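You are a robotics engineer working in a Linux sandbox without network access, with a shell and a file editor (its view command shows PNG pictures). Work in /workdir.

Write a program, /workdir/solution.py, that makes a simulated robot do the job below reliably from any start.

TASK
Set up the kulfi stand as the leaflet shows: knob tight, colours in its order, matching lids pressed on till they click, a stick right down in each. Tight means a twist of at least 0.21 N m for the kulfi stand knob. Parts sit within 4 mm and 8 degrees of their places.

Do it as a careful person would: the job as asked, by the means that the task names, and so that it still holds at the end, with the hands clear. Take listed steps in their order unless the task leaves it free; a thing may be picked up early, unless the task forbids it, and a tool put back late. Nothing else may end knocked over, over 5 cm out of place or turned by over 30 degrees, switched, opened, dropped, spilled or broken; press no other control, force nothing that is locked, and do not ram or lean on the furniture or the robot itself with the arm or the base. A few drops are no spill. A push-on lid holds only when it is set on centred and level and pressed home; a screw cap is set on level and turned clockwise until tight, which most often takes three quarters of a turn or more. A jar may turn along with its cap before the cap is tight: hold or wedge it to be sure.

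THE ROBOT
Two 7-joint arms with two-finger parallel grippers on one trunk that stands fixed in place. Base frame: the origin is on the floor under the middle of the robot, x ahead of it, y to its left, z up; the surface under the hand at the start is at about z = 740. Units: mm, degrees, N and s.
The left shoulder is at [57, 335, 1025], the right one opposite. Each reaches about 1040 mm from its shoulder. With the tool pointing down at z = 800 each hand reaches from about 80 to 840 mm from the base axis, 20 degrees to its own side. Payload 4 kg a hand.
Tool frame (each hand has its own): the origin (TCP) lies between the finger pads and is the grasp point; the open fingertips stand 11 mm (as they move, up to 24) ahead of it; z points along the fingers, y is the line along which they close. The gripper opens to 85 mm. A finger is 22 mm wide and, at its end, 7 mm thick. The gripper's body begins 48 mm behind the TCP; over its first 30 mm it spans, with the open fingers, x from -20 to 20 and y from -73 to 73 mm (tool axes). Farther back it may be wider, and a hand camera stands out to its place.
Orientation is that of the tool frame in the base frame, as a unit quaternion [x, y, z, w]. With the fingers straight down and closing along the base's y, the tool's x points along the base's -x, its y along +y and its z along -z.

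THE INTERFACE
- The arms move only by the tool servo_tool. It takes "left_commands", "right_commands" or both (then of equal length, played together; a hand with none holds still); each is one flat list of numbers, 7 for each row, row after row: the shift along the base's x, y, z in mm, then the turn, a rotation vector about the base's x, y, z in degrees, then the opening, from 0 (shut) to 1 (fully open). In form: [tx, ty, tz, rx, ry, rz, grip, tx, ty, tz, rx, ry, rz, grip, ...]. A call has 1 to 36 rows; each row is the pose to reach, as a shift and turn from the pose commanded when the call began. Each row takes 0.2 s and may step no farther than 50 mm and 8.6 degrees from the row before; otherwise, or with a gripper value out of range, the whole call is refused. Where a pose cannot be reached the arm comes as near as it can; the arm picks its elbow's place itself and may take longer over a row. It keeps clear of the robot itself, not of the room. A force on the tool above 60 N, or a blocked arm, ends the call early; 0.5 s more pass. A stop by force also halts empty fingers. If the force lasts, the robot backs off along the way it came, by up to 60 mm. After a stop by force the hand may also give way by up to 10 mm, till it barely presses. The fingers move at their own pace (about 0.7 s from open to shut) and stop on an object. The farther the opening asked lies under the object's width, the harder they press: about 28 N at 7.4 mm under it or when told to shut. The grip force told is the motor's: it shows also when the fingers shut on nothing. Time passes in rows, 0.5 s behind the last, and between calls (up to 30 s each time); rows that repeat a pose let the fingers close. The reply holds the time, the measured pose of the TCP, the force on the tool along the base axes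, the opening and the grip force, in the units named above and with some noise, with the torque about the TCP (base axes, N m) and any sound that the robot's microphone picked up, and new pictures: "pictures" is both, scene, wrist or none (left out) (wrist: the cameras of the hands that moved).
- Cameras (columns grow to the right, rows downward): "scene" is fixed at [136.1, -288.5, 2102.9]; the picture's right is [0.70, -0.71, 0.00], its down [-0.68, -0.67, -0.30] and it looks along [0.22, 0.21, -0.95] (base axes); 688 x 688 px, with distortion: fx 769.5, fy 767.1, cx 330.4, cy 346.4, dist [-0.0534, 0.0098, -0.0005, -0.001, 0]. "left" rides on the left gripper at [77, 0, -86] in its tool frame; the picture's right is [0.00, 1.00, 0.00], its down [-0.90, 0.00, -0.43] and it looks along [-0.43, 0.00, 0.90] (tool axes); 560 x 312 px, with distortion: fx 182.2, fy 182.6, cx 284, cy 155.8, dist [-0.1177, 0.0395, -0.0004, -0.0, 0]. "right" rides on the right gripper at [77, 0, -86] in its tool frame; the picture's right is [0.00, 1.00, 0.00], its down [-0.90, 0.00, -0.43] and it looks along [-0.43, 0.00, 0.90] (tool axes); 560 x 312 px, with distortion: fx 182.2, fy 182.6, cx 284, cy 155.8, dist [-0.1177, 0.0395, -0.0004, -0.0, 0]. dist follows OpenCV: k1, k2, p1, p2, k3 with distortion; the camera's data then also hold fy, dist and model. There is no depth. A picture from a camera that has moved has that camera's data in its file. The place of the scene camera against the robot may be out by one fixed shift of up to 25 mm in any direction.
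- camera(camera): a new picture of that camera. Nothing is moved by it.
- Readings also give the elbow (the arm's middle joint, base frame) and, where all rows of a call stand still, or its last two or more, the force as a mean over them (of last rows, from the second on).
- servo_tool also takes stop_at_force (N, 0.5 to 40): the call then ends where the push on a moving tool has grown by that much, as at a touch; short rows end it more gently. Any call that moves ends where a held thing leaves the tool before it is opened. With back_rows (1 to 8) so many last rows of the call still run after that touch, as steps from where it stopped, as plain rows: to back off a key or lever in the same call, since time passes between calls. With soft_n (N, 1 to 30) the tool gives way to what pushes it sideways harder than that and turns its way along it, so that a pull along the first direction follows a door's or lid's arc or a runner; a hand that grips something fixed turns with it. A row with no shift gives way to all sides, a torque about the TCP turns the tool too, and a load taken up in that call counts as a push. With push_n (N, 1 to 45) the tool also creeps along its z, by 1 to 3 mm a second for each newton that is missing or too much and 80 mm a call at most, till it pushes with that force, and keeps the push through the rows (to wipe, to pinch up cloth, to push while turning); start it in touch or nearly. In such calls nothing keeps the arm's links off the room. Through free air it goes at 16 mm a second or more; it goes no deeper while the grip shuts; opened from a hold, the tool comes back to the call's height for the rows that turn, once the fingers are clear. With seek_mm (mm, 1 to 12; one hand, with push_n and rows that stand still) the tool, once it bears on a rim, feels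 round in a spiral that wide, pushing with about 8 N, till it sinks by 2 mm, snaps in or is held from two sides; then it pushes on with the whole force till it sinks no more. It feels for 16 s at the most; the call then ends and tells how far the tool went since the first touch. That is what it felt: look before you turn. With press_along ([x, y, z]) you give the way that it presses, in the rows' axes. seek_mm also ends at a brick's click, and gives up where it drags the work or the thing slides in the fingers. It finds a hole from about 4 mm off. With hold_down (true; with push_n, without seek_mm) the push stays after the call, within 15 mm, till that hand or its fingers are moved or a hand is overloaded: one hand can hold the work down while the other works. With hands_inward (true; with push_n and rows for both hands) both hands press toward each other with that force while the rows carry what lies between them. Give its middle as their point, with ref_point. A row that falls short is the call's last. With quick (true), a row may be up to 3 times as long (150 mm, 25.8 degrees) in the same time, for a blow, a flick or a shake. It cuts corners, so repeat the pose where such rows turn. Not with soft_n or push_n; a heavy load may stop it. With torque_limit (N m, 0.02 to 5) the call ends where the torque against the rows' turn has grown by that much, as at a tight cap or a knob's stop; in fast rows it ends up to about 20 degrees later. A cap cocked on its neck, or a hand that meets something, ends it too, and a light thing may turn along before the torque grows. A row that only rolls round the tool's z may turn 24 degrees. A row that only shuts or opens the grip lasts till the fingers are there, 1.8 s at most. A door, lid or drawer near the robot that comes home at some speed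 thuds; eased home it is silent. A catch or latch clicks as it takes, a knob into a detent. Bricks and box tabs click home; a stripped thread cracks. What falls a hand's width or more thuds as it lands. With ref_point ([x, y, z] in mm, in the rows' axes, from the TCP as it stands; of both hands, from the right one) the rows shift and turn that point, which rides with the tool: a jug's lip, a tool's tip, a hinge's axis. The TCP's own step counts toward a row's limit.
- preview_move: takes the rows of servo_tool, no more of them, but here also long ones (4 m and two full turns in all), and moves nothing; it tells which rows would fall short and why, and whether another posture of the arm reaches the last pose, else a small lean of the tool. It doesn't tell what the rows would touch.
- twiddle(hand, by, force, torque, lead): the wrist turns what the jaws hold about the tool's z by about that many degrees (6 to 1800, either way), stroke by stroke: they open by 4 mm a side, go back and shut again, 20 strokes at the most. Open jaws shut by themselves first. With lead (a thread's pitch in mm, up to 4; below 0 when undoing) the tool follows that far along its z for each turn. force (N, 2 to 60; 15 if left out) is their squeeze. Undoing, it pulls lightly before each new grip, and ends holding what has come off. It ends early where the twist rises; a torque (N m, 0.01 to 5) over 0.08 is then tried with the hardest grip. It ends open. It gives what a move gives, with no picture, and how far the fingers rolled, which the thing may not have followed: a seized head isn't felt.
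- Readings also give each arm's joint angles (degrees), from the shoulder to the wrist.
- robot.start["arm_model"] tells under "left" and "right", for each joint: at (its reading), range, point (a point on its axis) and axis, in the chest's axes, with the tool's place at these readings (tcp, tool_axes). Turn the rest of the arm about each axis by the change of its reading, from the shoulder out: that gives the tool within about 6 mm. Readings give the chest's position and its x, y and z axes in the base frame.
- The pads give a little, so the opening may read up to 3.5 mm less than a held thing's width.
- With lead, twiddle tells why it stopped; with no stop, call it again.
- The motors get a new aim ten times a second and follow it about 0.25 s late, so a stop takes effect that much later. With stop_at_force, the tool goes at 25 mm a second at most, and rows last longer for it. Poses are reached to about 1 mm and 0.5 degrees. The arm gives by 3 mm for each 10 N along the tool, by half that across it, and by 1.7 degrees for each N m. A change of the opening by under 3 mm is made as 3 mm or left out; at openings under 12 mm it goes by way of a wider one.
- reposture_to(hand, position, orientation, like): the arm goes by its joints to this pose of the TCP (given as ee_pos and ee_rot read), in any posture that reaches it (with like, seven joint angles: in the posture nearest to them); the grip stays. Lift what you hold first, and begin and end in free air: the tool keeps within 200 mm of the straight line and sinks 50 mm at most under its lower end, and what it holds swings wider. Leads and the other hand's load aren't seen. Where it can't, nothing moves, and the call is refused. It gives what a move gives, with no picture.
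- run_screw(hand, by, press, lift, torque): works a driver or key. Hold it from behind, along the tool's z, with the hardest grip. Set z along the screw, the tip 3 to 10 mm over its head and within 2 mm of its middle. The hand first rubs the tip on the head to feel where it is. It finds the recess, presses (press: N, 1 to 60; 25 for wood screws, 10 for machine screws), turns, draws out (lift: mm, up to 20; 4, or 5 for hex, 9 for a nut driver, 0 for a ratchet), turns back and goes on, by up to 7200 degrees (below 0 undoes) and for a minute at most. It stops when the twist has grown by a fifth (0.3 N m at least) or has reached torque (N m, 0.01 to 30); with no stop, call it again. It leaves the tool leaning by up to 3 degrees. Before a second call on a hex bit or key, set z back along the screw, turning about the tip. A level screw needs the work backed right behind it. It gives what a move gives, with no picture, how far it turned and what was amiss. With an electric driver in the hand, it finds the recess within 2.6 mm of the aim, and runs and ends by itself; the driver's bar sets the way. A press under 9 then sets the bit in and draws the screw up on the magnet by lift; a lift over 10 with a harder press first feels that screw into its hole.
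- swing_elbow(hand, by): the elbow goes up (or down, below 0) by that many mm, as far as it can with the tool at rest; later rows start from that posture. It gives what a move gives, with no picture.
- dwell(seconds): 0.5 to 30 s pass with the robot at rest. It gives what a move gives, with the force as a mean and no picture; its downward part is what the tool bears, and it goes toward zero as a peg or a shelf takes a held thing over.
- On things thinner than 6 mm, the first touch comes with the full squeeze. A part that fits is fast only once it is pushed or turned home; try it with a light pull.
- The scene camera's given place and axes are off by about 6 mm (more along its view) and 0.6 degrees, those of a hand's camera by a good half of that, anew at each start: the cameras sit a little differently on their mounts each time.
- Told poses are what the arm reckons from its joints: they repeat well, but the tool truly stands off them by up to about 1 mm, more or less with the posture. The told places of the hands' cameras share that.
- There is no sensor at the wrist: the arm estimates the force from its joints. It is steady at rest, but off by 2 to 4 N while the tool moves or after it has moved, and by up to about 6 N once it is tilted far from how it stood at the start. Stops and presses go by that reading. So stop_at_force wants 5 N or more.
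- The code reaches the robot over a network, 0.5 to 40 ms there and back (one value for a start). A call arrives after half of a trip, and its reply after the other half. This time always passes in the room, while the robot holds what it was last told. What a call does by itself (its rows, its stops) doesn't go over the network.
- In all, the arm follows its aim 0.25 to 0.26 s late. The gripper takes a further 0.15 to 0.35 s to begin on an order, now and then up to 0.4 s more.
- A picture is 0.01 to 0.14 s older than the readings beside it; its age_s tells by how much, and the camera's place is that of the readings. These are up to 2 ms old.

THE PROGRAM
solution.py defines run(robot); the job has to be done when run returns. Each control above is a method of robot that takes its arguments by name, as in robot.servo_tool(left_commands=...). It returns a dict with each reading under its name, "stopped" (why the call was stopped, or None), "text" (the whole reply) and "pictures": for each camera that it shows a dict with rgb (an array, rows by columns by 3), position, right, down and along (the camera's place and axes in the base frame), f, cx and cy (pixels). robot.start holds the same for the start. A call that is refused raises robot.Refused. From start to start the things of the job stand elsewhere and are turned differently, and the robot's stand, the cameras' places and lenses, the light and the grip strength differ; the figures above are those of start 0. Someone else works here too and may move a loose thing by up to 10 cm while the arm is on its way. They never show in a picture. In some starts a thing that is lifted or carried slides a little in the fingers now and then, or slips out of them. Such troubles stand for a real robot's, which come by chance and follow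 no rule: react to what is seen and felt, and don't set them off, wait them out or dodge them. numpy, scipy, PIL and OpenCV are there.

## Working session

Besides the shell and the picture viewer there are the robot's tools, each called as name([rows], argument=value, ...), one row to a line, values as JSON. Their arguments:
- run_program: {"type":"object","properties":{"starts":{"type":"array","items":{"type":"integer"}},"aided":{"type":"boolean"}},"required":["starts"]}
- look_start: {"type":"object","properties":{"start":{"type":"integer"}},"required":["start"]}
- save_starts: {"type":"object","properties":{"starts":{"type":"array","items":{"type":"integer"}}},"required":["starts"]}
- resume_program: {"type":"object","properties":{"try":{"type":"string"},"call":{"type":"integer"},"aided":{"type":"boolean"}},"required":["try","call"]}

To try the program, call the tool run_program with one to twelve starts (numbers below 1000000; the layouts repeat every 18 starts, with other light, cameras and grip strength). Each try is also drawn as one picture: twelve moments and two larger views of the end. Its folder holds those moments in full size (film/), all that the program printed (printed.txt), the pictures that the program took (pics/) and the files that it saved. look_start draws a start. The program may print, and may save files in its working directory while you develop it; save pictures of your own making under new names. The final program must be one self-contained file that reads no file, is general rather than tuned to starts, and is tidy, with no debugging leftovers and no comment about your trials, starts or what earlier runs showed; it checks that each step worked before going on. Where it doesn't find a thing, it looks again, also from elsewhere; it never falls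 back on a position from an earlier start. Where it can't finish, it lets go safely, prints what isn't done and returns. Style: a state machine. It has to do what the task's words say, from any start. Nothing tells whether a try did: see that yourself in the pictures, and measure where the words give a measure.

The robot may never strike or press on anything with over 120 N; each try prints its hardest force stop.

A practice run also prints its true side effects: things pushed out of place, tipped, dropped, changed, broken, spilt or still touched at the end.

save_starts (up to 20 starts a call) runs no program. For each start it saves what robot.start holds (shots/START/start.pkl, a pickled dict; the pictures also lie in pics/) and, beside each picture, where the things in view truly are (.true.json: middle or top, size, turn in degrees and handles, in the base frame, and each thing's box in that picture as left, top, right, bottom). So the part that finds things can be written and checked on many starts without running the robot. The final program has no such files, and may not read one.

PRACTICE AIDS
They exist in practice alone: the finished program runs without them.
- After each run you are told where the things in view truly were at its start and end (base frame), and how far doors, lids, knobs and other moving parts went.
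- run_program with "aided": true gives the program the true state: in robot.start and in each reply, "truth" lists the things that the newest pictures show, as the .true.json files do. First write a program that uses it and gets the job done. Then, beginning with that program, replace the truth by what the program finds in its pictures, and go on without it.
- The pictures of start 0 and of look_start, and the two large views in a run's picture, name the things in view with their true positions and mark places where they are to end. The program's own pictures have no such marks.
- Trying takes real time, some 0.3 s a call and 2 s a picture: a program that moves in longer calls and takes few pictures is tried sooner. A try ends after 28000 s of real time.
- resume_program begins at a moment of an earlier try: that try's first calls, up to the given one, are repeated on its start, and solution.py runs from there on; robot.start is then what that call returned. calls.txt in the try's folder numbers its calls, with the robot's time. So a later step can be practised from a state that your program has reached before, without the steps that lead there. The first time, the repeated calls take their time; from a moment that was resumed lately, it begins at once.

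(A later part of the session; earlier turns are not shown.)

```bash
cd /workdir/dev; sed -n 314,378p p1.py
```

```text
def hull_match(view, image, bodies, inside, outside):
    """For convex bodies, the shares of the outline that the image bears out and that are in view.

    The image is probed so many pixels inside and outside of the outline.
    """
    rows, pixels = np.arange(len(bodies))[:, None], view.project(bodies)
    corners = (pixels @ bearing(np.arange(25) * 15.0)[:, :2].T).argmax(1)
    sides = np.diff(pixels[rows, corners], axis=1)
    lengths = np.linalg.norm(sides, axis=-1) + 1e-9
    run = np.cumsum(lengths, axis=1)
    stations = run[:, -1:] * (np.arange(40) + 0.5) / 40
    side = (run[:, None] < stations[..., None]).sum(-1)
    share = ((run[rows, side] - stations) / lengths[rows, side])[..., None]
    on = bodies[rows, corners[rows, side]] * share + bodies[rows, corners[rows, side + 1]] * (1 - share)
    at, normals = view.project(on), unit(sides[rows, side][..., ::-1] * (1, -1))
    contrast = sample(image, at - inside * normals) - 0.75 * sample(image, at + outside * normals)
    seen = view.sees(on)
    return np.array([(contrast * seen).mean(1), seen.mean(1)])


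def pose_match(views, kind, look, middles, axes, marks=()):
    """How well the views bear out the outline, and the marks, of a thing with each of these middles and axes."""
    across = unit(np.cross(axes, (0.6, 0.48, 0.64)))
    frames = np.stack([across, np.cross(axes, across), axes], axis=1)

    def placed(profile, count):
        return middles[:, None] + (hull_points(profile, count) - kind.height / 2 * UP) @ frames

    bodies, borne_out, in_view = placed(kind.profile, 8 if kind is STICK else 20), 0, 0
    bleed = 0.6 if look in COLOURS else 0     # pixels by which it looks too wide
    for view in views:
        shares = hull_match(view, view.patches(look, 2 * kind.radius), bodies, 1.1 - bleed, 1.3 + bleed)
        borne_out, in_view = borne_out + shares[0], in_view + shares[1]
        for height, radius, side, mark, weight in marks:
            ring = placed(((height, radius),), 6)
            shown = view.sees(ring).mean(1) * (side * (unit(view.eye - middles) * axes).sum(1) > -0.1)
            there = np.clip(sample(view.likeness(mark or look), view.project(ring)), 0, 1).mean(1)
            borne_out += weight * shown * (there - 0.35)
    return borne_out / np.maximum(in_view, 0.4 + 0.35 * len(views))


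def support(points, posts, reach):
    """At each point, the highest top within reach among upright posts (x, y, radius, top)."""
    tops = np.full(points.shape[:-1], TABLE)
    for post in posts:
        tops[(level_distance(points, post[:3]) < post[2] + reach) & (tops < post[3])] = post[3]
    return tops


def seed_points(views, kind, look, centre, reach, rng):
    """Points over the table, within reach of a centre, that have this look in most views, and in how many."""
    images = [view.patches(look, 2 * kind.radius) for view in views]
    points = [centre[None]]
    for view, image in zip(views, images):
        pixels = np.argwhere((image > 0.5) & (view.hidden < view.eye[2] - 1))[:, ::-1]
        if len(pixels):
            points.append(view.onto_plane(rng.choice(pixels, 60000), (TABLE + 3 + 165 * rng.random((60000, 1)) ** 2) * UP))
    points = np.vstack(points)
    points = points[(np.abs(points - centre)[:, :2] < reach).all(1)]
    seen = np.array([view.sees(points) for view in views])
    alike = [sample(cv2.dilate(image, None), view.project(points)) > 0.5 for view, image in zip(views, images)]
    votes = (seen & alike).sum(0)
    agreed = votes > 0.65 * seen.sum(0)
    return points[agreed], votes[agreed]
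```

```bash
cd /workdir/dev; cat p2.py; cat devtail.py
```

```text
def find_slide(view, top, axis):
    """How far a held stick has slid down, going by where its dark top ends in the slit between the pads."""
    slides = np.arange(26, -18, -0.25)
    light = sample(view.edge_image('light'), view.project(top - slides[:, None] * axis))
    rise = (light[12:] - light[:-12]) * (light[:-12] < 0.5 * TABLE_GREY)
    steep = np.flatnonzero(rise > 0.25 * TABLE_GREY)
    return slides[6 + steep[0] + rise[steep[0]:][:12].argmax()] if len(steep) else math.nan


def find_tip(view, pinch, tip):
    """The pixel at which a held stick ends against the bare table; None if it is not seen."""
    start, end = view.project(np.array([pinch + 0.3 * (tip - pinch), tip]))
    length = np.linalg.norm(end - start)
    along = (end - start) / length
    across = along[::-1] * (1, -1)
    runs, sides = np.arange(0, length + 40, 0.25), np.arange(-20, 20.1, 0.25)
    strip = sample(view.edge_image('wood'), start + runs[:, None, None] * along + sides[:, None] * across, cv2.INTER_CUBIC)
    ridge = cv2.GaussianBlur(strip - np.median(strip, axis=1, keepdims=True), (0, 0), sigmaX=3, sigmaY=1)
    first, last = (offsets.reshape(-1, 1) for offsets in np.meshgrid(np.arange(-4, 4.1, 0.25), np.arange(-5, 5.1, 0.25)))
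    lines = np.clip(first + (last - first) * runs / length, -20, 20)
    strengths = ridge[np.arange(len(runs)), np.round((lines + 20) * 4).astype(int)]
    best = strengths[:, runs < length].sum(1).argmax()
    strength = strengths[best]
    faded = np.flatnonzero(strength < 0.3 * np.median(strength[:40]))
    if np.median(strength[:40]) < 8 or not len(faded) or faded[0] < 40:
        return None
    end = np.flatnonzero(strength[:faded[0] + 1] > 0.5 * np.median(strength[faded[0] - 36:faded[0] - 14]))[-1]
    return start + runs[end] * along + lines[best, end] * across


# ---------------------------------------------------------------------------------------------
# Moving

FULL_OPENING = 85.0
UPPER_ARM, FOREARM, WRIST_TO_TCP = 420.0, 315.0, 310.0
HEADINGS = np.arange(-220.0, 221.0, 10.0)
OVER_ALL = TABLE + 112      # clear of every part but the sticks
LOW_ELBOW = TABLE + 310
GIVE = 0.75                 # mm of command for each newton of push

# Points on the gripper's body, its camera and the wrist, in the tool frame.
HOUSING = np.array([(x, y, -48) for x in (-20, 0, 20) for y in np.linspace(-73, 73, 13)]
                   + [(x, y, -72) for x in range(30, 101, 14) for y in (-24, -8, 8, 24)]
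                   + [(*(45 if z > -240 else 60) * bearing(angle)[:2], z)
                      for angle in range(0, 360, 45) for z in range(-370, -89, 40)])
WRIST_AXIS, WRIST_RADIUS = np.arange(-375, -134, 20)[:, None] * UP, 45


class Trouble(Exception):
    """A step did not work as it should."""


def attitude(heading, lean):
    """The tool pointing down, with its camera toward the heading and its fingers leaning that way."""
    return yawed(heading) * pitched(-lean) * Rotation.from_quat([1, 0, 0, 0])


@dataclass(frozen=True)
class Pose:
    """A pose of the tool with the fingers closing level, or an array of such poses."""
    place: np.ndarray
    heading: float
    lean: float = 0.0

    def __getitem__(self, index):
        heading, lean = np.broadcast_arrays(self.heading, self.lean, self.place[:, 0])[:2]
        return Pose(self.place[index], heading[index], lean[index])

    @property
    def turn(self):
        return attitude(self.heading, self.lean)

    def carry(self, points):
        """Where these points of the tool frame lie."""
        return self.place[..., None, :] + points @ np.swapaxes(self.turn.as_matrix(), -1, -2)

    def raised(self, rise):
        return replace(self, place=self.place + np.multiply.outer(rise, UP))

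    def withdrawn(self, distance):
        return replace(self, place=self.place - self.turn.apply(distance * UP))

    def at_least(self, height):
        return self.raised(np.maximum(height - self.place[..., 2], 0))

    def toward(self, goal, share):
        return Pose(self.place + np.multiply.outer(share, goal.place - self.place),
                    self.heading + share * (goal.heading - self.heading), self.lean + share * (goal.lean - self.lean))

    def is_near(self, other):
        return (level_distance(self.place, other.place) < 30
                and math.hypot(self.heading - other.heading, 2 * (self.lean - other.lean)) < 25)


def steps_between(start, goal, stride):
    """Poses from start to goal, one a row, with short steps at both ends."""
    rows = max(np.linalg.norm(goal.place - start.place) / stride,
               math.hypot(goal.heading - start.heading, goal.lean - start.lean) / 7.8)
    for count in itertools.count(1):
        steps = np.minimum(np.minimum(np.arange(1, count + 1), np.arange(count, 0, -1)) / 2.5, 1)
        if steps.sum() >= rows:
            return [start.toward(goal, share) for share in np.cumsum(steps) / steps.sum()]


def finger_points(opening):
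    return np.array([(x, side * (opening / 2 + share * finger_thickness(behind)), tip_reach(opening) - behind)
                     for x in (-11, 0, 11) for side in (-1, 1) for share in (0, 1) for behind in (0, 15, 30, 42, 55)])


def clearance(points, posts, enough):
    """The least gap between each set of points and upright posts (x, y, radius, top); a gap overhead counts twice."""
    flat = points.reshape(-1, 3)
    gaps = np.full(len(flat), float(enough))
    for x, y, radius, top in posts:
        low = np.flatnonzero((flat[:, 2] < top + enough / 2) & (np.abs(flat[:, 0] - x) < radius + enough))
        gap = np.maximum(np.hypot(flat[low, 0] - x, flat[low, 1] - y) - radius, 2 * (flat[low, 2] - top))
        gaps[low] = np.minimum(gaps[low], gap)
    return gaps.reshape(points.shape[:-1]).min(-1)


class Lie(Enum):
    READY = auto()      # upright on the table or in the rack
    ASTRAY = auto()     # lying in some other known way
    HELD = auto()
    LOST = auto()       # only its last place is known


@dataclass(eq=False)
class Thing:
    kind: Kind
    look: str
    foot: np.ndarray
    yaw: float = 0.0
    tilt: float = 0.0   # toward its yaw
    lie: Lie = Lie.READY
    asides: int = 0     # how often it was set aside

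    @property
    def known(self):
        return self.lie in (Lie.READY, Lie.ASTRAY)

    @property
    def turn(self):
        return yawed(self.yaw) * pitched(self.tilt)

    @property
    def axis(self):
        return self.turn.apply(UP)

    @property
    def middle(self):
        return self.foot + self.kind.height / 2 * self.axis

    @property
    def points(self):
        return self.foot + self.turn.apply(hull_points(self.kind.solid, 24))

    @property
    def posts(self):
        kind, slant = self.kind, math.sin(math.radians(self.tilt))
        ends = self.foot + np.linspace(0, kind.height, 2 + int(slant * kind.height / 10))[:, None] * self.axis
        return [(*(first + second)[:2] / 2, max(kind.radius, 7), max(first[2], second[2]) + slant * kind.radius)
                for first, second in zip(ends, ends[1:])]

    def put(self, middle, axis, lie):
        self.foot, self.lie = middle - self.kind.height / 2 * axis, lie
        self.yaw = math.degrees(math.atan2(axis[1], axis[0]))
        self.tilt = math.degrees(math.atan2(math.hypot(*axis[:2]), axis[2]))

    def grasp(self, heading, lean, inset=0):
        """The pose at which the pads take it, inset toward its foot, with the fingertips short of what it lies on."""
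        kind, slant = self.kind, np.radians(lean)
        pinch = self.foot + np.multiply.outer(kind.pinch - inset, self.axis)
        floor = self.points[:, 2].min() + (0 if kind is STICK else 2.5)
        lowest = pinch[..., 2] - kind.bite * np.cos(slant) - 11 * np.abs(np.sin(slant))
        return Pose(pinch, heading, lean).withdrawn(tip_reach(kind.width) - kind.bite).raised(np.maximum(floor - lowest, 0))


@dataclass
class Hold:
    """How a thing sits in the fingers: its foot and its turn in the tool frame."""
    thing: Thing
    foot: np.ndarray
    turn: Rotation
    slide: float = math.nan     # what the camera read for a stick before it was lifted

    @classmethod
    def taken(cls, thing, pose):
        """The hold that the fingers get when they shut at this pose; the pads centre and align the thing."""
        kind, lying = thing.kind, copy.copy(thing)
        if kind is STICK and (pose.place - thing.middle) @ thing.axis < 0:      # its top is the end nearer to the fingers
            lying.put(thing.middle, -thing.axis, thing.lie)
        tilt = math.degrees(math.atan2(lying.axis @ bearing(pose.heading), lying.axis[2]))
        turn = attitude(0, pose.lean + tilt).inv() * yawed(lying.yaw - pose.heading)
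        pinch = pose.turn.inv().apply(lying.foot + kind.pinch * lying.axis - pose.place) * (1, 0, 1)
        return cls(thing, pinch - turn.apply(kind.pinch * UP), turn)

    @property
    def axis(self):
        return self.turn.apply(UP)

    @property
    def lean(self):
        """The tool's lean at which the thing is upright."""
        return math.degrees(math.atan2(self.axis[0], -self.axis[2]))

    @property
    def middle(self):
        return self.foot + self.thing.kind.height / 2 * self.axis

    @property
    def points(self):
        return self.foot + self.turn.apply(hull_points(self.thing.kind.solid, 24))

    def pose_for(self, foot, heading):
        """The tool's pose at which the thing stands upright on this foot."""
        return Pose(foot - attitude(heading, self.lean).apply(self.foot), heading, self.lean)


class Hand:
    """One arm, with its gripper, its camera and what it holds."""

    def __init__(self, robot, name):
        self.robot, self.name, self.side = robot, name, 1 if name == 'left' else -1
        self.reply = robot.start
        self.shoulder = np.add(robot.start['chest position'], robot.start['arm_model'][name]['point'][1])
        self.rest = Pose(np.array([380.0, 560.0 * self.side, 1020.0]), 30.0 * self.side)
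        self.camera = Camera(robot.start['pictures'][name], self.place, self.turn)
        self.opening, self.hold = FULL_OPENING, None
        self.clicked = False    # whether a click was heard since it last took something

    def reading(self, key):
        return np.array(self.reply[f'{self.name}_{key}'], float)

    @property
    def place(self):
        return self.reading('ee_pos')

    @property
    def turn(self):
        return Rotation.from_quat(self.reading('ee_rot'))

    @property
    def width(self):
        return float(self.reading('gripper_width'))

    @property
    def twist(self):
        """The torque against a clockwise turn."""
        return float(self.reading('moment')[2])

    @property
    def pose(self):
        closing, fingers = self.turn.as_matrix().T[1:]
        ahead = self.azimuth(self.place)
        heading = ahead + wrap(math.degrees(math.atan2(closing[0], -closing[1])) - ahead)
        return Pose(self.place, heading, math.degrees(math.atan2(fingers @ bearing(heading), -fingers[2])))

    def carry(self, points):
        """Where these points of the tool frame lie now."""
        return self.place + self.turn.apply(points)

    def points(self, opening):
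        """Points on the hand and its load, in the tool frame."""
        return np.vstack([finger_points(max(opening, self.width)), HOUSING] + ([self.hold.points] if self.hold else []))

    def azimuth(self, place):
        return np.degrees(np.arctan2(place[..., 1] - self.shoulder[1], place[..., 0] - self.shoulder[0]))

    def strain(self, pose):
        """How hard it is to take a pose with the elbow up; 0 is easy, 10 too hard."""
        def angle(first, second):
            return np.degrees(np.arctan2(first, second))

        across, closing, fingers = np.moveaxis(pose.turn.as_matrix(), -1, 0)
        wrist = pose.place - WRIST_TO_TCP * fingers
        span = np.linalg.norm(wrist - self.shoulder, axis=-1)
        pitch = (np.arcsin((wrist - self.shoulder)[..., 2] / span)
                 - np.arccos(np.clip((span ** 2 + FOREARM ** 2 - UPPER_ARM ** 2) / (2 * span * FOREARM), -1, 1)))
        forearm = yawed(self.azimuth(wrist)) * pitched(-np.degrees(pitch))
        along, sideways, over = np.moveaxis(forearm.inv().apply(fingers), -1, 0)
        bend, roll = angle(np.hypot(sideways, over), along), angle(np.abs(sideways), -over)
        spin = angle(np.abs(forearm.inv().apply(closing)[..., 0]), forearm.inv().apply(across)[..., 0])
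        crowding = 380 - level_distance(wrist, self.shoulder * (1, -1, 1))
        excess = np.maximum.reduce([(span - 660) / 65, (310 - span) / 55, (30 - bend) / 18, (bend - 100) / 20,
                                    (roll - 100) / 40, (spin - 135) / 35, crowding / 80, 0 * span])
        swing = np.abs(pose.heading - self.azimuth(pose.place))
        return 10 * excess ** 2 + (swing / 130) ** 2 + 100 * (swing > 135)

    def can_reach(self, *goals):
        """Whether the arm could go through the poses."""
        start, back, rows = self.pose, self.turn.inv(), [np.zeros(7)]
        for goal in goals:
            for pose in (start.toward(goal, share) for share in (0.25, 0.5, 0.75, 1)):
                turn = (pose.turn * back).as_rotvec(degrees=True)
                turn = min(turn, turn - 360 * unit(turn), key=lambda option: np.linalg.norm(option - rows[-1][3:6]))
                rows.append(np.r_[pose.place - self.place, turn, self.opening / FULL_OPENING])
            start = goal
        return 'fall short' not in self.robot.preview_move(**{f'{self.name}_commands': np.ravel(rows[1:]).tolist()})['text']

    def send(self, rows, **options):
        """Plays rows of shift, turn and opening, all in mm and degrees; listens, and minds the load."""
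        rows = np.array(rows, float)
        self.opening = rows[-1, 6]
        rows[:, 6] = np.clip(rows[:, 6] / FULL_OPENING, 0, 1)
        self.reply = self.robot.servo_tool(**{f'{self.name}_commands': rows.ravel().tolist()}, **options)
        self.clicked |= 'snap' in str(self.reply.get('heard'))
        if self.hold and not self.clicked:
            kind = self.hold.thing.kind
            if 'left the tool' in str(self.reply['stopped']) or self.width < 0.8 * kind.width - 2:
                self.release(kind.width + 14)
                raise Trouble(f'the {kind.name} slipped out of the fingers')
        return self.reply

    def follow(self, *goals, opening=None, stride=45.0, **options):
        """Goes through the poses in straight lines, and comes to rest; tells whether nothing stopped it."""
        opening = self.opening if opening is None else opening
        askew = (self.pose.turn * self.turn.inv()).as_rotvec(degrees=True)
        if np.linalg.norm(askew) > 4:
            self.send([[0, 0, 0, *turn, opening] for turn in np.linspace(0, askew, 2 + int(np.linalg.norm(askew) / 6))])
        path = [self.pose]
        for goal in goals:
            path += steps_between(path[-1], goal, stride) + [goal]
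        start, place, turn = path.pop(0), self.place, self.turn
        while path:
            chunk = list(itertools.takewhile(lambda pose: abs(pose.heading - start.heading) < 120, path[:36]))
            self.send([[*(pose.place - place), *(pose.turn * turn.inv()).as_rotvec(degrees=True), opening]
                       for pose in chunk], **options)
            start, path = chunk[-1], path[len(chunk):]
            place, turn = start.place, start.turn
            if self.reply['stopped'] or np.linalg.norm(self.place - place) > 40:
                return False
        return True

    def feel_down(self, goal, slack):
        """Lowers the tool till it meets something twice, or is within slack of the goal; gives the height left."""
        for _ in range(5):
            before = self.place[2]
            if self.follow(goal, stride=5, stop_at_force=8):
                break
            if before - self.place[2] < 1.5 or self.place[2] - goal.place[2] < slack:
                break
        return self.place[2] - goal.place[2]

    def press(self, force):
        """Pushes down with about this force, and eases off again."""
        self.send([[0, 0, -GIVE * force * share, 0, 0, 0, self.opening] for share in (0.4, 0.7, 0.9, 1, 1, 1, 0.5, 0)])

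    def grip(self, opening):
        self.send([[0, 0, 0, 0, 0, 0, opening]])

    def release(self, opening):
        """Opens the fingers; the thing counts as lost till it is seen or felt again."""
        hold, self.hold = self.hold, None
        hold.thing.put(self.carry(hold.middle), self.turn.apply(hold.axis), Lie.LOST)
        self.grip(max(opening, 24))

    def view(self):
        picture = self.robot.camera(camera=self.name)['pictures'][self.name]
        return View(picture, self.camera, self.place, self.turn, self.width)

    def read_slide(self, view):
        top = self.carry(self.hold.foot + STICK.height * self.hold.axis)
        return find_slide(view, top, self.turn.apply(self.hold.axis))

    def past_load(self, view):
        return view.hiding([self.carry(self.hold.points)]) if self.hold else view

    def vantage(self, point, heading, lean, distance):
        """A pose from which the camera sees the point clear of the fingers."""
        sight = np.array([-0.07, 0, 1]) * distance + self.camera.place
        return Pose(point - attitude(heading, lean).apply(sight), heading, lean)

    def raise_elbow(self):
        """Keeps the forearm off the things on the table."""
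        height = self.reading('elbow')[2]
        if height < LOW_ELBOW:
            with contextlib.suppress(self.robot.Refused):
                self.reply = self.robot.swing_elbow(hand=self.name, by=LOW_ELBOW + 150 - height)
            note('elbow', height, self.reading('elbow'), self.reading('joint angles'))  # DEV

    def unfold(self):
        """Takes the resting pose with the elbow up and the wrist joints in mid-range, if the arm can."""
        with contextlib.suppress(self.robot.Refused):
            self.reply = self.robot.reposture_to(hand=self.name, position=self.rest.place.tolist(),
                                                 orientation=self.rest.turn.as_quat().tolist(),
                                                 like=[-30 * self.side, 20, 0, 95, 0, 70, 0])


import pickle, time, traceback, io, base64
np.set_printoptions(precision=2, suppress=True, linewidth=250)
import resource
LOG, NOTES, CLOCK, LIVE = [], [], [0.0, 0], []


def note(*a):
    NOTES.append('%6.1f #%d ' % tuple(CLOCK) + ' '.join('%.2f' % x if isinstance(x, (float, np.floating)) else str(x) for x in a))
    if LIVE: open('notes.txt', 'a').write(NOTES[-1] + '\n')


SNAPS, TRUTH, CAP = {}, [], [1900]


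def truth_near(thing):
    c = [t for t in TRUTH if thing.kind.name in t['name']]
    if not c: return ''
    t = min(c, key=lambda t: np.linalg.norm(t['centre'] - thing.middle))
    return 'TRUE %s tilt %s d %s' % (t['centre'], t['tilt'], (thing.middle - t['centre']).round(1))


def spoil(job, goal):
    return goal


KINDS = {k.name: k for k in (STAND, PLATE, KNOB, MOULD, LID, STICK)}


class Pk(pickle.Pickler):
    def persistent_id(s, o):
        if isinstance(o, Logged): return 'robot'
        if isinstance(o, Kind): return o.name
        if isinstance(o, View): return 'view'
        if isinstance(o, type) and globals().get(o.__name__) is o and o.__module__ == __name__: return 'class ' + o.__name__


def snapshot(job, state):
    note('STATE', state.name, len(job.table.done), 'MB', resource.getrusage(0).ru_maxrss // 1024, 'cpu', time.process_time())
    f = io.BytesIO(); Pk(f).dump((dict(job.__dict__, overview=[]), state.name)); SNAPS[CLOCK[1]] = f.getvalue()


def resume(job, state):
    if not globals().get('SNAP'): return state
    class Up(pickle.Unpickler):
        def persistent_load(s, k):
            return job.robot if k == 'robot' else None if k == 'view' else globals()[k[6:]] if k.startswith('class ') else KINDS[k]
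    d, name = Up(io.BytesIO(base64.b64decode(SNAP))).load()
    job.__dict__.update(d)
    return State[name]


class Logged:
    def __init__(s, robot):
        s.robot, s.start, s.Refused = robot, robot.start, robot.Refused
        LOG.append(('start', {}, s.strip(robot.start)))

    def strip(s, r):
        r = dict(r)
        r['pictures'] = {c: {k: v for k, v in p.items() if k != 'rgb'} for c, p in (r.get('pictures') or {}).items()}
        return r

    def __getattr__(s, name):
        def call(**kw):
            CLOCK[1] += 1
            if CLOCK[0] > CAP[0]: raise TimeoutError
            try:
                r = getattr(s.robot, name)(**kw)
            except s.Refused as e:
                LOG.append((name, kw, str(e))); note('REFUSED', e); raise
            LOG.append((name, kw, s.strip(r)))
            if r.get('truth'): TRUTH[:] = r['truth']
            if name == 'preview_move':
                if 'fall short' in r['text']: note('  PREVIEW', r['text'][:260].replace('\n', ' '))
                return r
            CLOCK[0] = r.get('time', CLOCK[0])
            odd = {k: v for k, v in r.items() if not k.startswith(('left_', 'right_', 'chest', 'pictures', 'text', 'time', 'stopped', 'truth', 'taken')) and 'joints allow' not in k}
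            if odd: note('  !', str(odd)[:200])
            if r.get('stopped') and 'as much as was asked' not in r['stopped'] and 'amount asked' not in r['stopped']: note('  STOP', r['stopped'][:200])
            return r
        return call


def run(robot):
    shown = print
    LIVE.append(1)
    def both(*a):
        note('PRINT', *a); shown('%.0f' % CLOCK[0], *a)
    globals()['print'] = both
    try:
        Job(Logged(robot)).run()
    except Exception:
        note(traceback.format_exc()); shown(traceback.format_exc()[-200:] if CLOCK[0] < CAP[0] else "CAP")
    finally:
        globals()['print'] = shown
        if not globals().get('REPLAYING'):
            pickle.dump((LOG, SNAPS), open('log.pkl', 'wb'))
```

```bash
cd /workdir/dev; sed -n 1,470p p3.py
```

```text
# ---------------------------------------------------------------------------------------------
# The job

SLOTS = range(6)            # the stand's holes, clockwise from the far left
STEPS = [(PLATE, None), (KNOB, None)] + [(kind, slot) for kind in (MOULD, LID, STICK) for slot in SLOTS]
SUPPORT = {LID: MOULD, STICK: LID}
BUILT_STAND = ((8, 87.6), (56, 87.9))
BUILT_MOULD = ((48, 18.2), (73, 21), (85, 21))
STAND_RINGS = ((TABLE + 10, 15.5), (TABLE + 10, 18))
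PLATE_HOLES = ((TABLE + PLATE.seat + PLATE.height, HOLE_RADIUS),)
WORK_AREA = (290, 600)      # how far the parts may lie ahead of or behind the stand, and to either side
SIDE_ROOM = 740             # how far the hands may go to either side
ROOM_TO_FALL = 30           # how much wider than a thing the fingers open when they set it aside
BACK_OFF = 40               # how far they then draw back before they rise
THREAD_PITCH = 1.25
TIGHT = 0.3                 # over what is asked, as the reading is coarse
PATIENCE = 12               # entries into one state without a step being done
SEARCHES = 3                # surveys in a row for a part that does not turn up


class State(Enum):
    UNFOLD = auto()
    SURVEY = auto()
    HUNT = auto()
    FETCH = auto()
    PLACE = auto()
    CHECK_PLATE = auto()
    TIGHTEN = auto()
    CHECK_MOULD = auto()
    PRESS_LID = auto()
    PUSH_STICK = auto()
    SET_ASIDE = auto()
    CHECK_ALL = auto()
    DONE = auto()
    GIVE_UP = auto()


FINISHING = {PLATE: State.CHECK_PLATE, KNOB: State.TIGHTEN, MOULD: State.CHECK_MOULD, LID: State.PRESS_LID,
             STICK: State.PUSH_STICK}


@dataclass
class Option:
    """A pose that a hand might take; for a pick also the thing, and the step it serves (None: it goes aside)."""
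    cost: float
    hand: Hand
    pose: Pose
    thing: Thing = None
    step: tuple = None


class Table:
    """What is known to stand on the table, and how that is kept up to date from pictures."""

    def __init__(self):
        self.stand = self.rack = self.leaflet = self.order = None
        self.loose, self.done = [], set()
        self.first_scene = self.scene = None    # the fixed camera's first and latest pictures

    def look(self, kind, slot):
        return {PLATE: 'light', KNOB: 'dark', STICK: 'cane'}.get(kind) or self.order[slot]

    def seat(self, kind, slot):
        """Where the foot of a part belongs."""
        offset = 0 if slot is None else HOLE_CIRCLE * bearing(self.stand.yaw - 60 * slot)
        return self.stand.foot + offset + kind.seat * UP

    def open_steps(self, thing=None):
        """The steps still to do, or those of them that the thing would serve."""
        return [step for step in STEPS if step not in self.done
                and (thing is None or (step[0], self.look(*step)) == (thing.kind, thing.look))]

    def built(self, steps):
        return [Thing(kind, self.look(kind, slot), self.seat(kind, slot)) for kind, slot in steps]

    def covers_knob(self, unless_seen):
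        """Whether the knob has fallen through the plate; if it is lost, the answer is as given."""
        knob = next(thing for thing in self.loose if thing.kind is KNOB)
        under = level_distance(knob.middle, self.stand.foot) < 80 and knob.middle[2] < TABLE + PLATE.seat
        return under if knob.known else unless_seen

    def take_back(self, step):
        """Counts what a step has set as a part that has to go aside."""
        self.done.remove(step)
        self.loose += [replace(thing, lie=Lie.ASTRAY) for thing in self.built([step])]

    def rack_holes(self):
        return self.rack.place + self.rack.turn.apply([((k - 2.5) * RACK_PITCH, 0, -32) for k in range(6)])

    def posts(self, without=None, step=None):
        """Everything as upright posts (x, y, radius, top), but for one loose thing and what a step builds on."""
        if not self.stand:
            return np.zeros((1, 4))
        things = [self.stand] + [thing for thing in self.loose if thing.known and thing is not without]
        things += self.built(done for done in self.done if not step or done[1] is None or done[1] != step[1])
        posts = [post for thing in things for post in thing.posts]
        if not step or step[1] is not None:
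            posts.append((*self.stand.foot[:2], 10, TABLE + PLATE.entry))
        if self.rack:
            posts += [(*hole[:2], 0.64 * RACK_WIDTH, RACK_TOP) for hole in self.rack_holes()]
        if self.leaflet is not None:
            sides = np.linspace(self.leaflet[:2], self.leaflet[2:], 4)
            posts += [(x + 25, y, 28, min(z + 90, self.leaflet[3, 2])) for side in sides for x, y, z in np.linspace(*side, 13)]
        return np.array(posts)

    def free_feet(self, feet, thing):
        """Those of the places at which the thing would not stand in something else."""
        posts = self.posts(without=thing)
        return feet[clearance(feet[:, None], posts + (0, 0, 0, 100), 20) > 0.6 * min(thing.kind.radius, 25)]

    def free_spots(self, thing, side):
        """Some places well inside the table's edges on one side, each with the room that it leaves round the thing."""
        spots = grid(np.array([self.stand.foot[0], 240 * side, TABLE]), 100, 220, 20)
        room = clearance(spots[:, None], self.posts(without=thing) + (0, 0, 0, 200), 200) - thing.kind.size
        merit, chosen = np.minimum(room, 90) - level_distance(spots, np.array([560, 220 * side, 0])) / 10, []
        for _ in range(4):
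            chosen.append(merit.argmax())
            merit[level_distance(spots, spots[chosen[-1]]) < 70] = -np.inf
        return spots[chosen], room[chosen]

    def unexplained(self, views, look):
        """The views less the leaflet, the known things that have this look, and what the others stand in front of."""
        things = [thing for thing in self.loose if thing.known] + self.built(self.done) + [self.stand] * (look != 'light')
        rack = self.rack.place + self.rack.turn.apply(np.vstack([RACK_FACE, RACK_FACE - (RACK_TOP - TABLE) * UP]))
        alike = [thing.points for thing in things if thing.look == look or (look, thing.look) == ('cane', 'yellow')]
        if look == 'dark':      # so are the plate's holes and the moulds' shadows
            alike += [self.seat(PLATE, slot) + hull_points(((PLATE.height, HOLE_RADIUS),)) for slot in SLOTS if self.done]
            alike += [thing.points for thing in self.loose if thing.kind is PLATE and thing.known]
            alike += [thing.foot + hull_points(((0, 22),)) for thing in things if thing.kind is MOULD]
        return [view.hiding([rack] + [thing.points for thing in things], 1, wholly=False).hiding(alike + [self.leaflet], 1)
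                for view in views]

    def locate(self, thing, view, reach):
        """Finds an upright thing anew within reach of where it was; tells whether it is there."""
        feet = self.free_feet(grid(thing.foot, reach, reach, 4), thing)
        for match, foot in search([view], thing.kind.profile, thing.look, feet, count=2):
            fit = fit_outline([view], hull_points(thing.kind.profile), thing.look, foot)
            note('locate', thing.kind.name, thing.look, reach, 'match', match, 'sup', fit.support, 'g', fit.growth, 'moved', fit.place - thing.foot, 'at', fit.place)  # DEV
            if min(match, fit.support) > 0.45 and match + fit.support > 1.1 and abs(fit.growth) < 1.2:
                thing.foot = fit.place
                if thing.kind is PLATE:
                    thing.yaw = pattern_yaw([view], fit.place, ((TABLE + PLATE.height, HOLE_RADIUS),))
                return True
        return False

    def locate_round(self, thing, view, reach):
        """Finds a thing, and those round it, anew; gives the farthest that one has moved, or None if it is gone."""
        before = {other: other.foot for other in self.loose if other.lie is Lie.READY}
        if thing.kind is STICK:
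            found = self.locate_rack([view])
        else:
            found = self.locate(thing, view, 8) or self.locate(thing, view, reach)
        for other in before:
            if other is not thing and other.kind is not STICK and level_distance(other.foot, thing.foot) < 220:
                borne_out, in_view = outline_match(view, other.kind.profile, other.look, other.foot[None])[:, 0]
                if in_view > 0.7 and borne_out < 0.2:
                    self.locate(other, view, reach)
        return max(level_distance(other.foot, foot) for other, foot in before.items()) if found else None

    def locate_rack(self, views):
        """Finds the rack anew, and the sticks in it along with it; tells whether it is in view."""
        known = self.rack
        rack = known and fit_outline(views, RACK_FACE, 'wood', known.place, known.turn, tilt=(0, 0, 5), reach=5)
        if not rack or rack.support < 0.55:
            rack = find_rack(views, self.stand.foot)
        if rack: note('rack', rack.support, rack.place - (known or rack).place, (rack.turn * (known or rack).turn.inv()).as_rotvec(degrees=True)[2])  # DEV
        if not rack or rack.support < (0.55 if len(views) == 1 else 0.3):
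            return False
        if known and (rack.turn * known.turn.inv()).magnitude() > math.pi / 2:
            rack.turn = yawed(180) * rack.turn
        racked = [(thing, level_distance(self.rack_holes(), thing.foot).argmin()) for thing in self.loose
                  if thing.kind is STICK and thing.lie is Lie.READY]
        self.rack = rack
        for stick, hole in racked:
            stick.foot = self.rack_holes()[hole]
        return True

    def locate_stand(self, views):
        """Finds the stand anew; gives how far it has moved."""
        profile, rings = (BUILT_STAND, PLATE_HOLES) if self.done else (STAND.profile, STAND_RINGS)
        bodies = [thing.foot + hull_points(BUILT_MOULD if thing.kind is MOULD else thing.kind.profile, 24)
                  for thing in self.built(self.done) if thing.kind is not PLATE]
        bare = [view.hiding(bodies) for view in views]
        fit = fit_outline(bare, hull_points(profile), 'light', self.stand.foot)
        note('stand', fit.support, fit.growth, fit.place - self.stand.foot, fit.place)  # DEV
        if fit.support < 0.55:
            _, foot = search(views, profile, 'light', grid(self.stand.foot, 120, 120, 4))[0]
            bare = [view.hiding([body + foot - self.stand.foot for body in bodies]) for view in views]
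            fit = fit_outline(bare, hull_points(profile), 'light', foot)
            note('stand wide', fit.support, fit.growth, fit.place - self.stand.foot, fit.place)  # DEV
            if fit.support < 0.4:
                raise Trouble('the stand is not in sight')
        moved, self.stand.foot = level_distance(fit.place, self.stand.foot), fit.place
        filled = {slot: self.order[slot] for kind, slot in self.done if kind is MOULD}
        if filled and (moved > 4 or len(filled) == len(SLOTS)):
            self.stand.yaw += colour_turn(views, self.stand.foot, {self.stand.yaw - 60 * slot: colour for slot, colour in filled.items()})
        if len(filled) < len(SLOTS):
            self.stand.yaw += wrap(pattern_yaw(bare, fit.place, rings) - self.stand.yaw, 60)
        note('stand yaw', self.stand.yaw)  # DEV
        return moved

    def locate_built(self, kind, slot, view):
        """The foot of the mould or lid in a slot, as the picture shows it; None if it is not there."""
        profile, colour = BUILT_MOULD if kind is MOULD else kind.profile, self.order[slot]
        for match, foot in search([view], profile, colour, grid(self.seat(kind, slot), 8, 8, 4)):
            fit = fit_outline([view], hull_points(profile), colour, foot)
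            note('built', kind.name, slot, 'match', match, 'sup', fit.support, 'g', fit.growth, 'off', fit.place - self.seat(kind, slot), fit.place)  # DEV
            if fit.support > 0.5 and abs(fit.growth) < 1.2:
                return fit.place
        return None

    def take_stock(self, views):
        """Lists the loose parts: a part that is not seen upright counts as lost."""
        self.loose = [Thing(STICK, 'cane', hole) for hole in self.rack_holes()]
        needed = Counter((kind, self.look(kind, slot)) for kind, slot in STEPS if kind is not STICK)
        feet = grid(self.stand.foot * (1, 0, 1), *WORK_AREA, 4)
        for kind, look in sorted(needed, key=lambda entry: -entry[0].size):
            things = [Thing(kind, look, self.stand.foot, lie=Lie.LOST) for _ in range(needed[kind, look])]
            found = search(views, kind.profile, look, self.free_feet(feet, things[0]), count=len(things))
            note('stock', kind.name, look, [(round(float(m), 2), p[:2].round().tolist()) for m, p in found])  # DEV
            for thing, (match, foot) in zip(things, found):
                thing.foot, thing.lie = foot, Lie.READY if match > 0.5 else Lie.LOST
            self.loose += things

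    def check_stock(self, views):
        """Counts as lost whatever is not seen upright in its place."""
        for thing in self.loose:
            if thing.lie is not Lie.READY:
                thing.lie = Lie.LOST
            elif thing.kind is not STICK:
                match, foot = (search(views, thing.kind.profile, thing.look, grid(thing.foot, 8, 8, 4)) or [(0, None)])[0]
                note('check', thing.kind.name, thing.look, match, thing.foot[:2].round())  # DEV
                thing.foot, thing.lie = (foot, Lie.READY) if match > 0.55 else (thing.foot, Lie.LOST)

    def guesses(self, thing, views):
        """Places at which to look for a lost thing, the likeliest first."""
        kind, centre = thing.kind, self.stand.foot * (1, 0, 1)
        scene, *views = self.unexplained([self.scene] + views, thing.look)
        found = [entry[:2] for entry in find_strays(views, kind, thing.look, centre, WORK_AREA, self.posts(), 4)]
        found = [(match - 0.3 * is_unchanged(scene, self.first_scene, place), place) for match, place in found]
        found += [(match, place) for match, place in find_new(scene, self.first_scene, kind, thing.look)
                  if abs(place[0] - centre[0]) < WORK_AREA[0] + 50 and abs(place[1]) < SIDE_ROOM]
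        found.append((0.55, thing.middle * (1, 1, 0) + (TABLE + 20) * UP))
        note('guesses', kind.name, thing.look, 'last', thing.middle.round(), [(round(float(m), 2), p.round().tolist()) for m, p in found])  # DEV
        places = []
        for _, place in sorted(found, key=lambda entry: level_distance(entry[1], thing.middle) / 800 - entry[0]):
            if all(level_distance(place, other) > 60 for other in places):
                places.append(place)
        return places[:4]

    def make_out(self, thing, views, place):
        """How well close views show a lost thing near a place, and how it lies: (match, middle, axis)."""
        kind, views, found = thing.kind, self.unexplained(views, thing.look), [(0.0, None, None)]
        for match, middle, axis in find_strays(views, kind, thing.look, place, (90, 90), self.posts(), 2):
            note('made out', match, middle, axis)  # DEV
            if kind in (PLATE, MOULD, LID):
                turn = Rotation.align_vectors([axis], [UP])[0]
                fit = fit_outline(views, hull_points(kind.profile) - kind.height / 2 * UP, thing.look, middle, turn,
                                  shift=(5, 5, 5), tilt=(8, 8, 0), frame=turn)
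                note('refined', fit.support, fit.growth, fit.place, fit.turn.apply(UP))  # DEV
                middle, axis = (fit.place, fit.turn.apply(UP)) if fit.support > 0.5 else (middle, axis)
            if kind is STICK and abs(axis[2]) > 0.98 and level_distance(self.rack_holes(), middle).min() < 8:
                match += 0.25       # it shows poorly against the rack
            elif thing.look not in COLOURS and is_unchanged(self.scene, self.first_scene, middle):
                match -= 0.17
            if kind is not PLATE or np.linalg.norm(middle - self.stand.foot) > 25:
                found.append((match, middle, axis))
        return max(found, key=lambda entry: entry[0])

    def enter(self, thing, middle, axis):
        """Notes how a thing lies, rounded to what is likely."""
        kind = thing.kind
        if kind in (PLATE, STICK) and axis[2] < 0:
            axis = -axis
        if max(kind.radius, 25) * math.hypot(*axis[:2]) < 5.5:
            axis = np.sign(axis[2]) * UP
        elif kind is STICK and axis[2] < 0.06:
            axis = unit(axis * (1, 1, 0))
        thing.put(middle, axis, Lie.ASTRAY)
        over_table = thing.points[:, 2].min() - (PLATE.height if kind is PLATE else 0) - TABLE
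        on_table = over_table < 5 and level_distance(middle, self.stand.foot) > STAND.radius
        if on_table:
            thing.foot = thing.foot - over_table * UP
        if thing.tilt > 0:
            return
        if kind is STICK and level_distance(self.rack_holes(), middle).min() < 8:
            thing.foot, thing.lie = min(self.rack_holes(), key=lambda hole: level_distance(hole, middle)), Lie.READY
        elif kind is not STICK and on_table:
            thing.lie = Lie.READY

    def step_under(self, thing):
        """The step on or in whose seat a thing stands upright, if any."""
        kind, height = thing.kind, thing.foot[2] - TABLE
        if thing.tilt < 6 and kind.seat - 12 < height < max(kind.entry - 8, kind.seat + 12):
            return next((step for step in self.open_steps(thing) if level_distance(self.seat(*step), thing.foot) < 7), None)
        return None


class Job:
    """The state machine."""

    def __init__(self, robot):
        self.robot, self.table = robot, Table()
        self.hands = [Hand(robot, 'right'), Hand(robot, 'left')]
        self.hand = self.hands[0]
        self.scene_camera = Camera(robot.start['pictures']['scene'])
        self.stand_for = {}         # the stand as each hand measured it from four sides
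        self.overview = []          # the pictures of the last survey
        self.part = self.step = None
        self.misses = []            # hands and poses that failed in this step
        self.searches = 0
        self.uncovered = False      # whether the plate was taken off to look for the knob
        self.entries = Counter()

    def run(self):
        actions = {State.UNFOLD: self.unfold, State.SURVEY: self.survey, State.HUNT: self.hunt, State.FETCH: self.fetch,
                   State.PLACE: self.place, State.CHECK_PLATE: self.check_plate, State.TIGHTEN: self.tighten,
                   State.CHECK_MOULD: self.check_mould, State.PRESS_LID: self.press_lid,
                   State.PUSH_STICK: self.push_stick, State.SET_ASIDE: self.set_aside, State.CHECK_ALL: self.check_all}
        state = State.UNFOLD
        state = resume(self, state)  # DEV
        while state in actions:
            snapshot(self, state)  # DEV
            self.entries[state] += 1
            try:
                state = actions[state]() if self.entries[state] <= PATIENCE else State.GIVE_UP
            except (Trouble, self.robot.Refused) as trouble:
                print(f'{state.name}: {trouble}')
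                state = State.SET_ASIDE
        self.finish()

    # Getting about

    def park(self):
        self.hand.follow(*self.route(self.hand.rest, self.hand.opening))
        self.hand.unfold()

    def use(self, hand):
        if hand is not self.hand:
            self.park()
            self.hand = hand

    def clear_height(self, start, goal, opening):
        """The lowest height of the TCP at which the hand and its load pass over everything."""
        path = start.toward(goal, np.linspace(0, 1, 41))
        points = (path.carry(self.hand.points(opening)) - path.place[:, None] * UP).reshape(-1, 3)
        heights = np.full(len(points), OVER_ALL)
        for post in self.table.posts():
            if post[3] + 10 > OVER_ALL:
                heights = np.maximum(heights, (level_distance(points, post[:3]) < post[2] + 15) * (post[3] + 20))
        return (heights - points[:, 2]).max()

    def route(self, goal, opening):
        """Poses that rise, go across and come down to the goal, but no lower than all is clear."""
        start = self.hand.pose
        height = self.clear_height(start, goal, opening)
        lowest = goal.at_least(self.clear_height(goal, goal, opening))
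        return ([start.at_least(height)] * bool(start.place[2] < height - 2) + [goal.at_least(height)]
                + [lowest] * bool(lowest.place[2] < height - 2))

    def travel(self, goal, opening=None):
        hand = self.hand
        opening = hand.opening if opening is None else opening
        if not hand.follow(*self.route(goal, opening), opening=opening, stride=35 if hand.hold else 45):
            raise Trouble('the hand was stopped on its way')
        hand.raise_elbow()

    def view(self):
        return self.hand.past_load(self.hand.view())

    # Choosing poses

    def awkwardness(self, hand, poses, opening, posts):
        """For each pose, how hard it is to reach, to rise from it and to keep clear of the posts and the room."""
        fingers, housing = poses.carry(finger_points(opening)), poses.carry(HOUSING)
        wrist_gap = clearance(poses.carry(WRIST_AXIS), posts + (0, 0, WRIST_RADIUS, WRIST_RADIUS), 14)
        gaps = np.minimum.reduce([clearance(fingers, posts, 14), clearance(housing, posts, 14), wrist_gap,
                                  2 * (housing[..., 2].min(-1) - TABLE), SIDE_ROOM - np.abs(housing[..., 1]).max(-1)])
        return np.maximum(hand.strain(poses), hand.strain(poses.raised(110))) + 10 * (1 - gaps / 14) ** 2

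    def easiest(self, options):
        """The cheapest option that the arm can reach and that is not like one that failed; takes up its hand."""
        def misses(option):
            return sum(hand is option.hand and pose.is_near(option.pose) for hand, pose in self.misses)

        options = sorted(options, key=lambda option: option.cost)[:200]
        for _ in range(PATIENCE if options else 0):
            best = min(options, key=lambda option: option.cost + 6 * misses(option))
            self.use(best.hand)
            if best.hand.can_reach(*self.route(best.pose, best.hand.opening), best.pose):
                return best
            note('out of reach', best.hand.name, best.cost, best.pose)  # DEV
            self.misses += [(best.hand, best.pose)] * 3
        raise Trouble('no pose is within reach')

    def picks(self, thing, hand):
        """The poses at which a thing is easiest to take, for each lean; a stray stick is taken wherever there is room."""
        kind, ready = thing.kind, thing.lie is Lie.READY
        leans = np.arange(-min(kind.lean, 20), kind.lean + 1, 5) if ready else np.arange(-45, 66, 5)
        insets = np.linspace(0, 2 * kind.pinch - kind.height, 5 if kind is STICK and not ready else 1)
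        inset, lean, heading = map(np.ravel, np.meshgrid(insets, leans, HEADINGS, indexing='ij'))
        poses = thing.grasp(heading, lean, inset)
        askew = np.degrees(np.arcsin(np.clip(bearing(heading + 90) @ thing.axis, -1, 1)))
        costs = self.awkwardness(hand, poses, kind.width + 14, self.table.posts(without=thing))
        costs += 30 * (clearance(poses.carry(HOUSING), thing.posts, 1) < 0) + (askew / 10) ** 2 + (lean / 60) ** 2
        best = (costs <= np.roll(costs, 1)) & (costs <= np.roll(costs, -1)) & (costs < min(costs.min() + 15, 60))
        return [Option(costs[k], hand, poses[k], thing) for k in np.flatnonzero(best)]

    def seatings(self, hand, hold, step, heading):
        """The poses at which a held thing stands on its seat, coming from this heading."""
        poses = hold.pose_for(self.table.seat(*step), HEADINGS)
        costs = self.awkwardness(hand, poses, step[0].width + 9, self.table.posts(hold.thing, step))
        return poses, costs + (hold.lean / 15) ** 2 + np.abs(HEADINGS - heading) / 200

    def restings(self, hand, hold):
        """The poses at which a held thing may be let go on a free spot, best upright, else lying where it is easy to take."""
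        kind = hold.thing.kind
        spots, room = self.table.free_spots(hold.thing, hand.side)
        rests = {(wrap(hold.lean + sign * tilt), tilt, cost) for tilt, cost in kind.rests for sign in (1, -1)}
        choices = [(spot, heading, *rest) for spot in range(len(spots)) for heading in HEADINGS[::2]
                   for rest in rests if abs(rest[0]) < 86] or [(0, 0, 0, 0, 50)]
        spot, heading, lean, tilt, costs = np.array(choices, float).T
        spots, room = spots[spot.astype(int)], room[spot.astype(int)]
        poses = Pose(spots - attitude(heading, lean).apply(hold.middle), heading, lean)
        resting = TABLE + (PLATE.height if kind is PLATE else 0) - poses.carry(hold.points)[..., 2].min(1)
        fall = np.maximum.reduce([TABLE + 6 - poses.carry(HOUSING)[..., 2].min(1),
                                  TABLE - poses.carry(finger_points(kind.width))[..., 2].min(1), resting]) - resting
        poses = poses.raised(resting + fall)
        posts, ahead = self.table.posts(without=hold.thing), hand.azimuth(spots)
        costs += np.maximum(*(self.awkwardness(hand, poses.withdrawn(back), kind.width + ROOM_TO_FALL, posts)
                              for back in (0, BACK_OFF)))
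        rear = (kind is STICK) * (kind.pinch - kind.height / 2)
        again = (Pose(spots - rear * bearing(heading + turn) + 25 * UP, ahead + wrap(heading + turn - ahead), 58)
                 for turn in (0, 180))
        lying = tilt > (45 if kind is STICK else 80)
        costs += lying * np.minimum.reduce([self.awkwardness(hand, pose, kind.width + 14, posts) for pose in again])
        return poses, costs + 10 * np.maximum(1 - room / 50, 0) ** 2 + fall / 4 + (lean / 60) ** 2

    def ways(self, thing, hand):
        """The options for a hand to take a thing to a seat, the far ones first, or else aside."""
        table, kind, astray, options = self.table, thing.kind, thing.lie is Lie.ASTRAY, []
        steps = sorted(table.open_steps(thing), key=lambda step: -level_distance(table.seat(*step), self.hands[0].shoulder))
        urgency = astray * np.interp(table.stand.foot[0] - thing.middle[0], (150, 230), (8, 22))    # by the table's edge
        for pick in self.picks(thing, hand):
            hold = Hold.taken(thing, pick.pose)
            cost = pick.cost + level_distance(thing.foot, table.stand.foot) / 200 + 0.8 * (hand is not self.hand) - urgency
            if astray:
                options.append(replace(pick, cost=cost + self.restings(hand, hold)[1].min() + 4 * thing.asides))
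            if not astray or kind is STICK and abs(hold.lean) <= kind.lean and -hold.foot @ hold.axis > kind.pinch:
                options += [replace(pick, cost=cost + self.seatings(hand, hold, step, pick.pose.heading)[1].min(), step=step)
                            for step in (steps if astray else steps[:1])]
        return options

    def plan(self, things):
        """The easiest option to go on with one of the things."""
        best = self.easiest([option for thing in things for hand in self.hands for option in self.ways(thing, hand)])
        note('plan', best.thing.kind.name, best.thing.look, best.thing.lie.name, 'to', best.step[1] if best.step else 'ASIDE', 'cost', best.cost, best.hand.name, 'lean', best.pose.lean, 'heading', best.pose.heading, 'from', best.thing.foot, 'holdlean', Hold.taken(best.thing, best.pose).lean)  # DEV
        return best

    def easiest_pose(self, poses, costs):
        return self.easiest([Option(costs[k], self.hand, poses[k]) for k in np.argsort(costs)[:200]]).pose

    # Looking for things

    def look_round(self):
        """Pictures of the whole table from both hands, each time from other places."""
        ahead = self.table.stand.foot[0] - 140 if self.table.stand else 420
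        shift = (0, -40, 30)[(self.entries[State.SURVEY] - 1) % 3]
```

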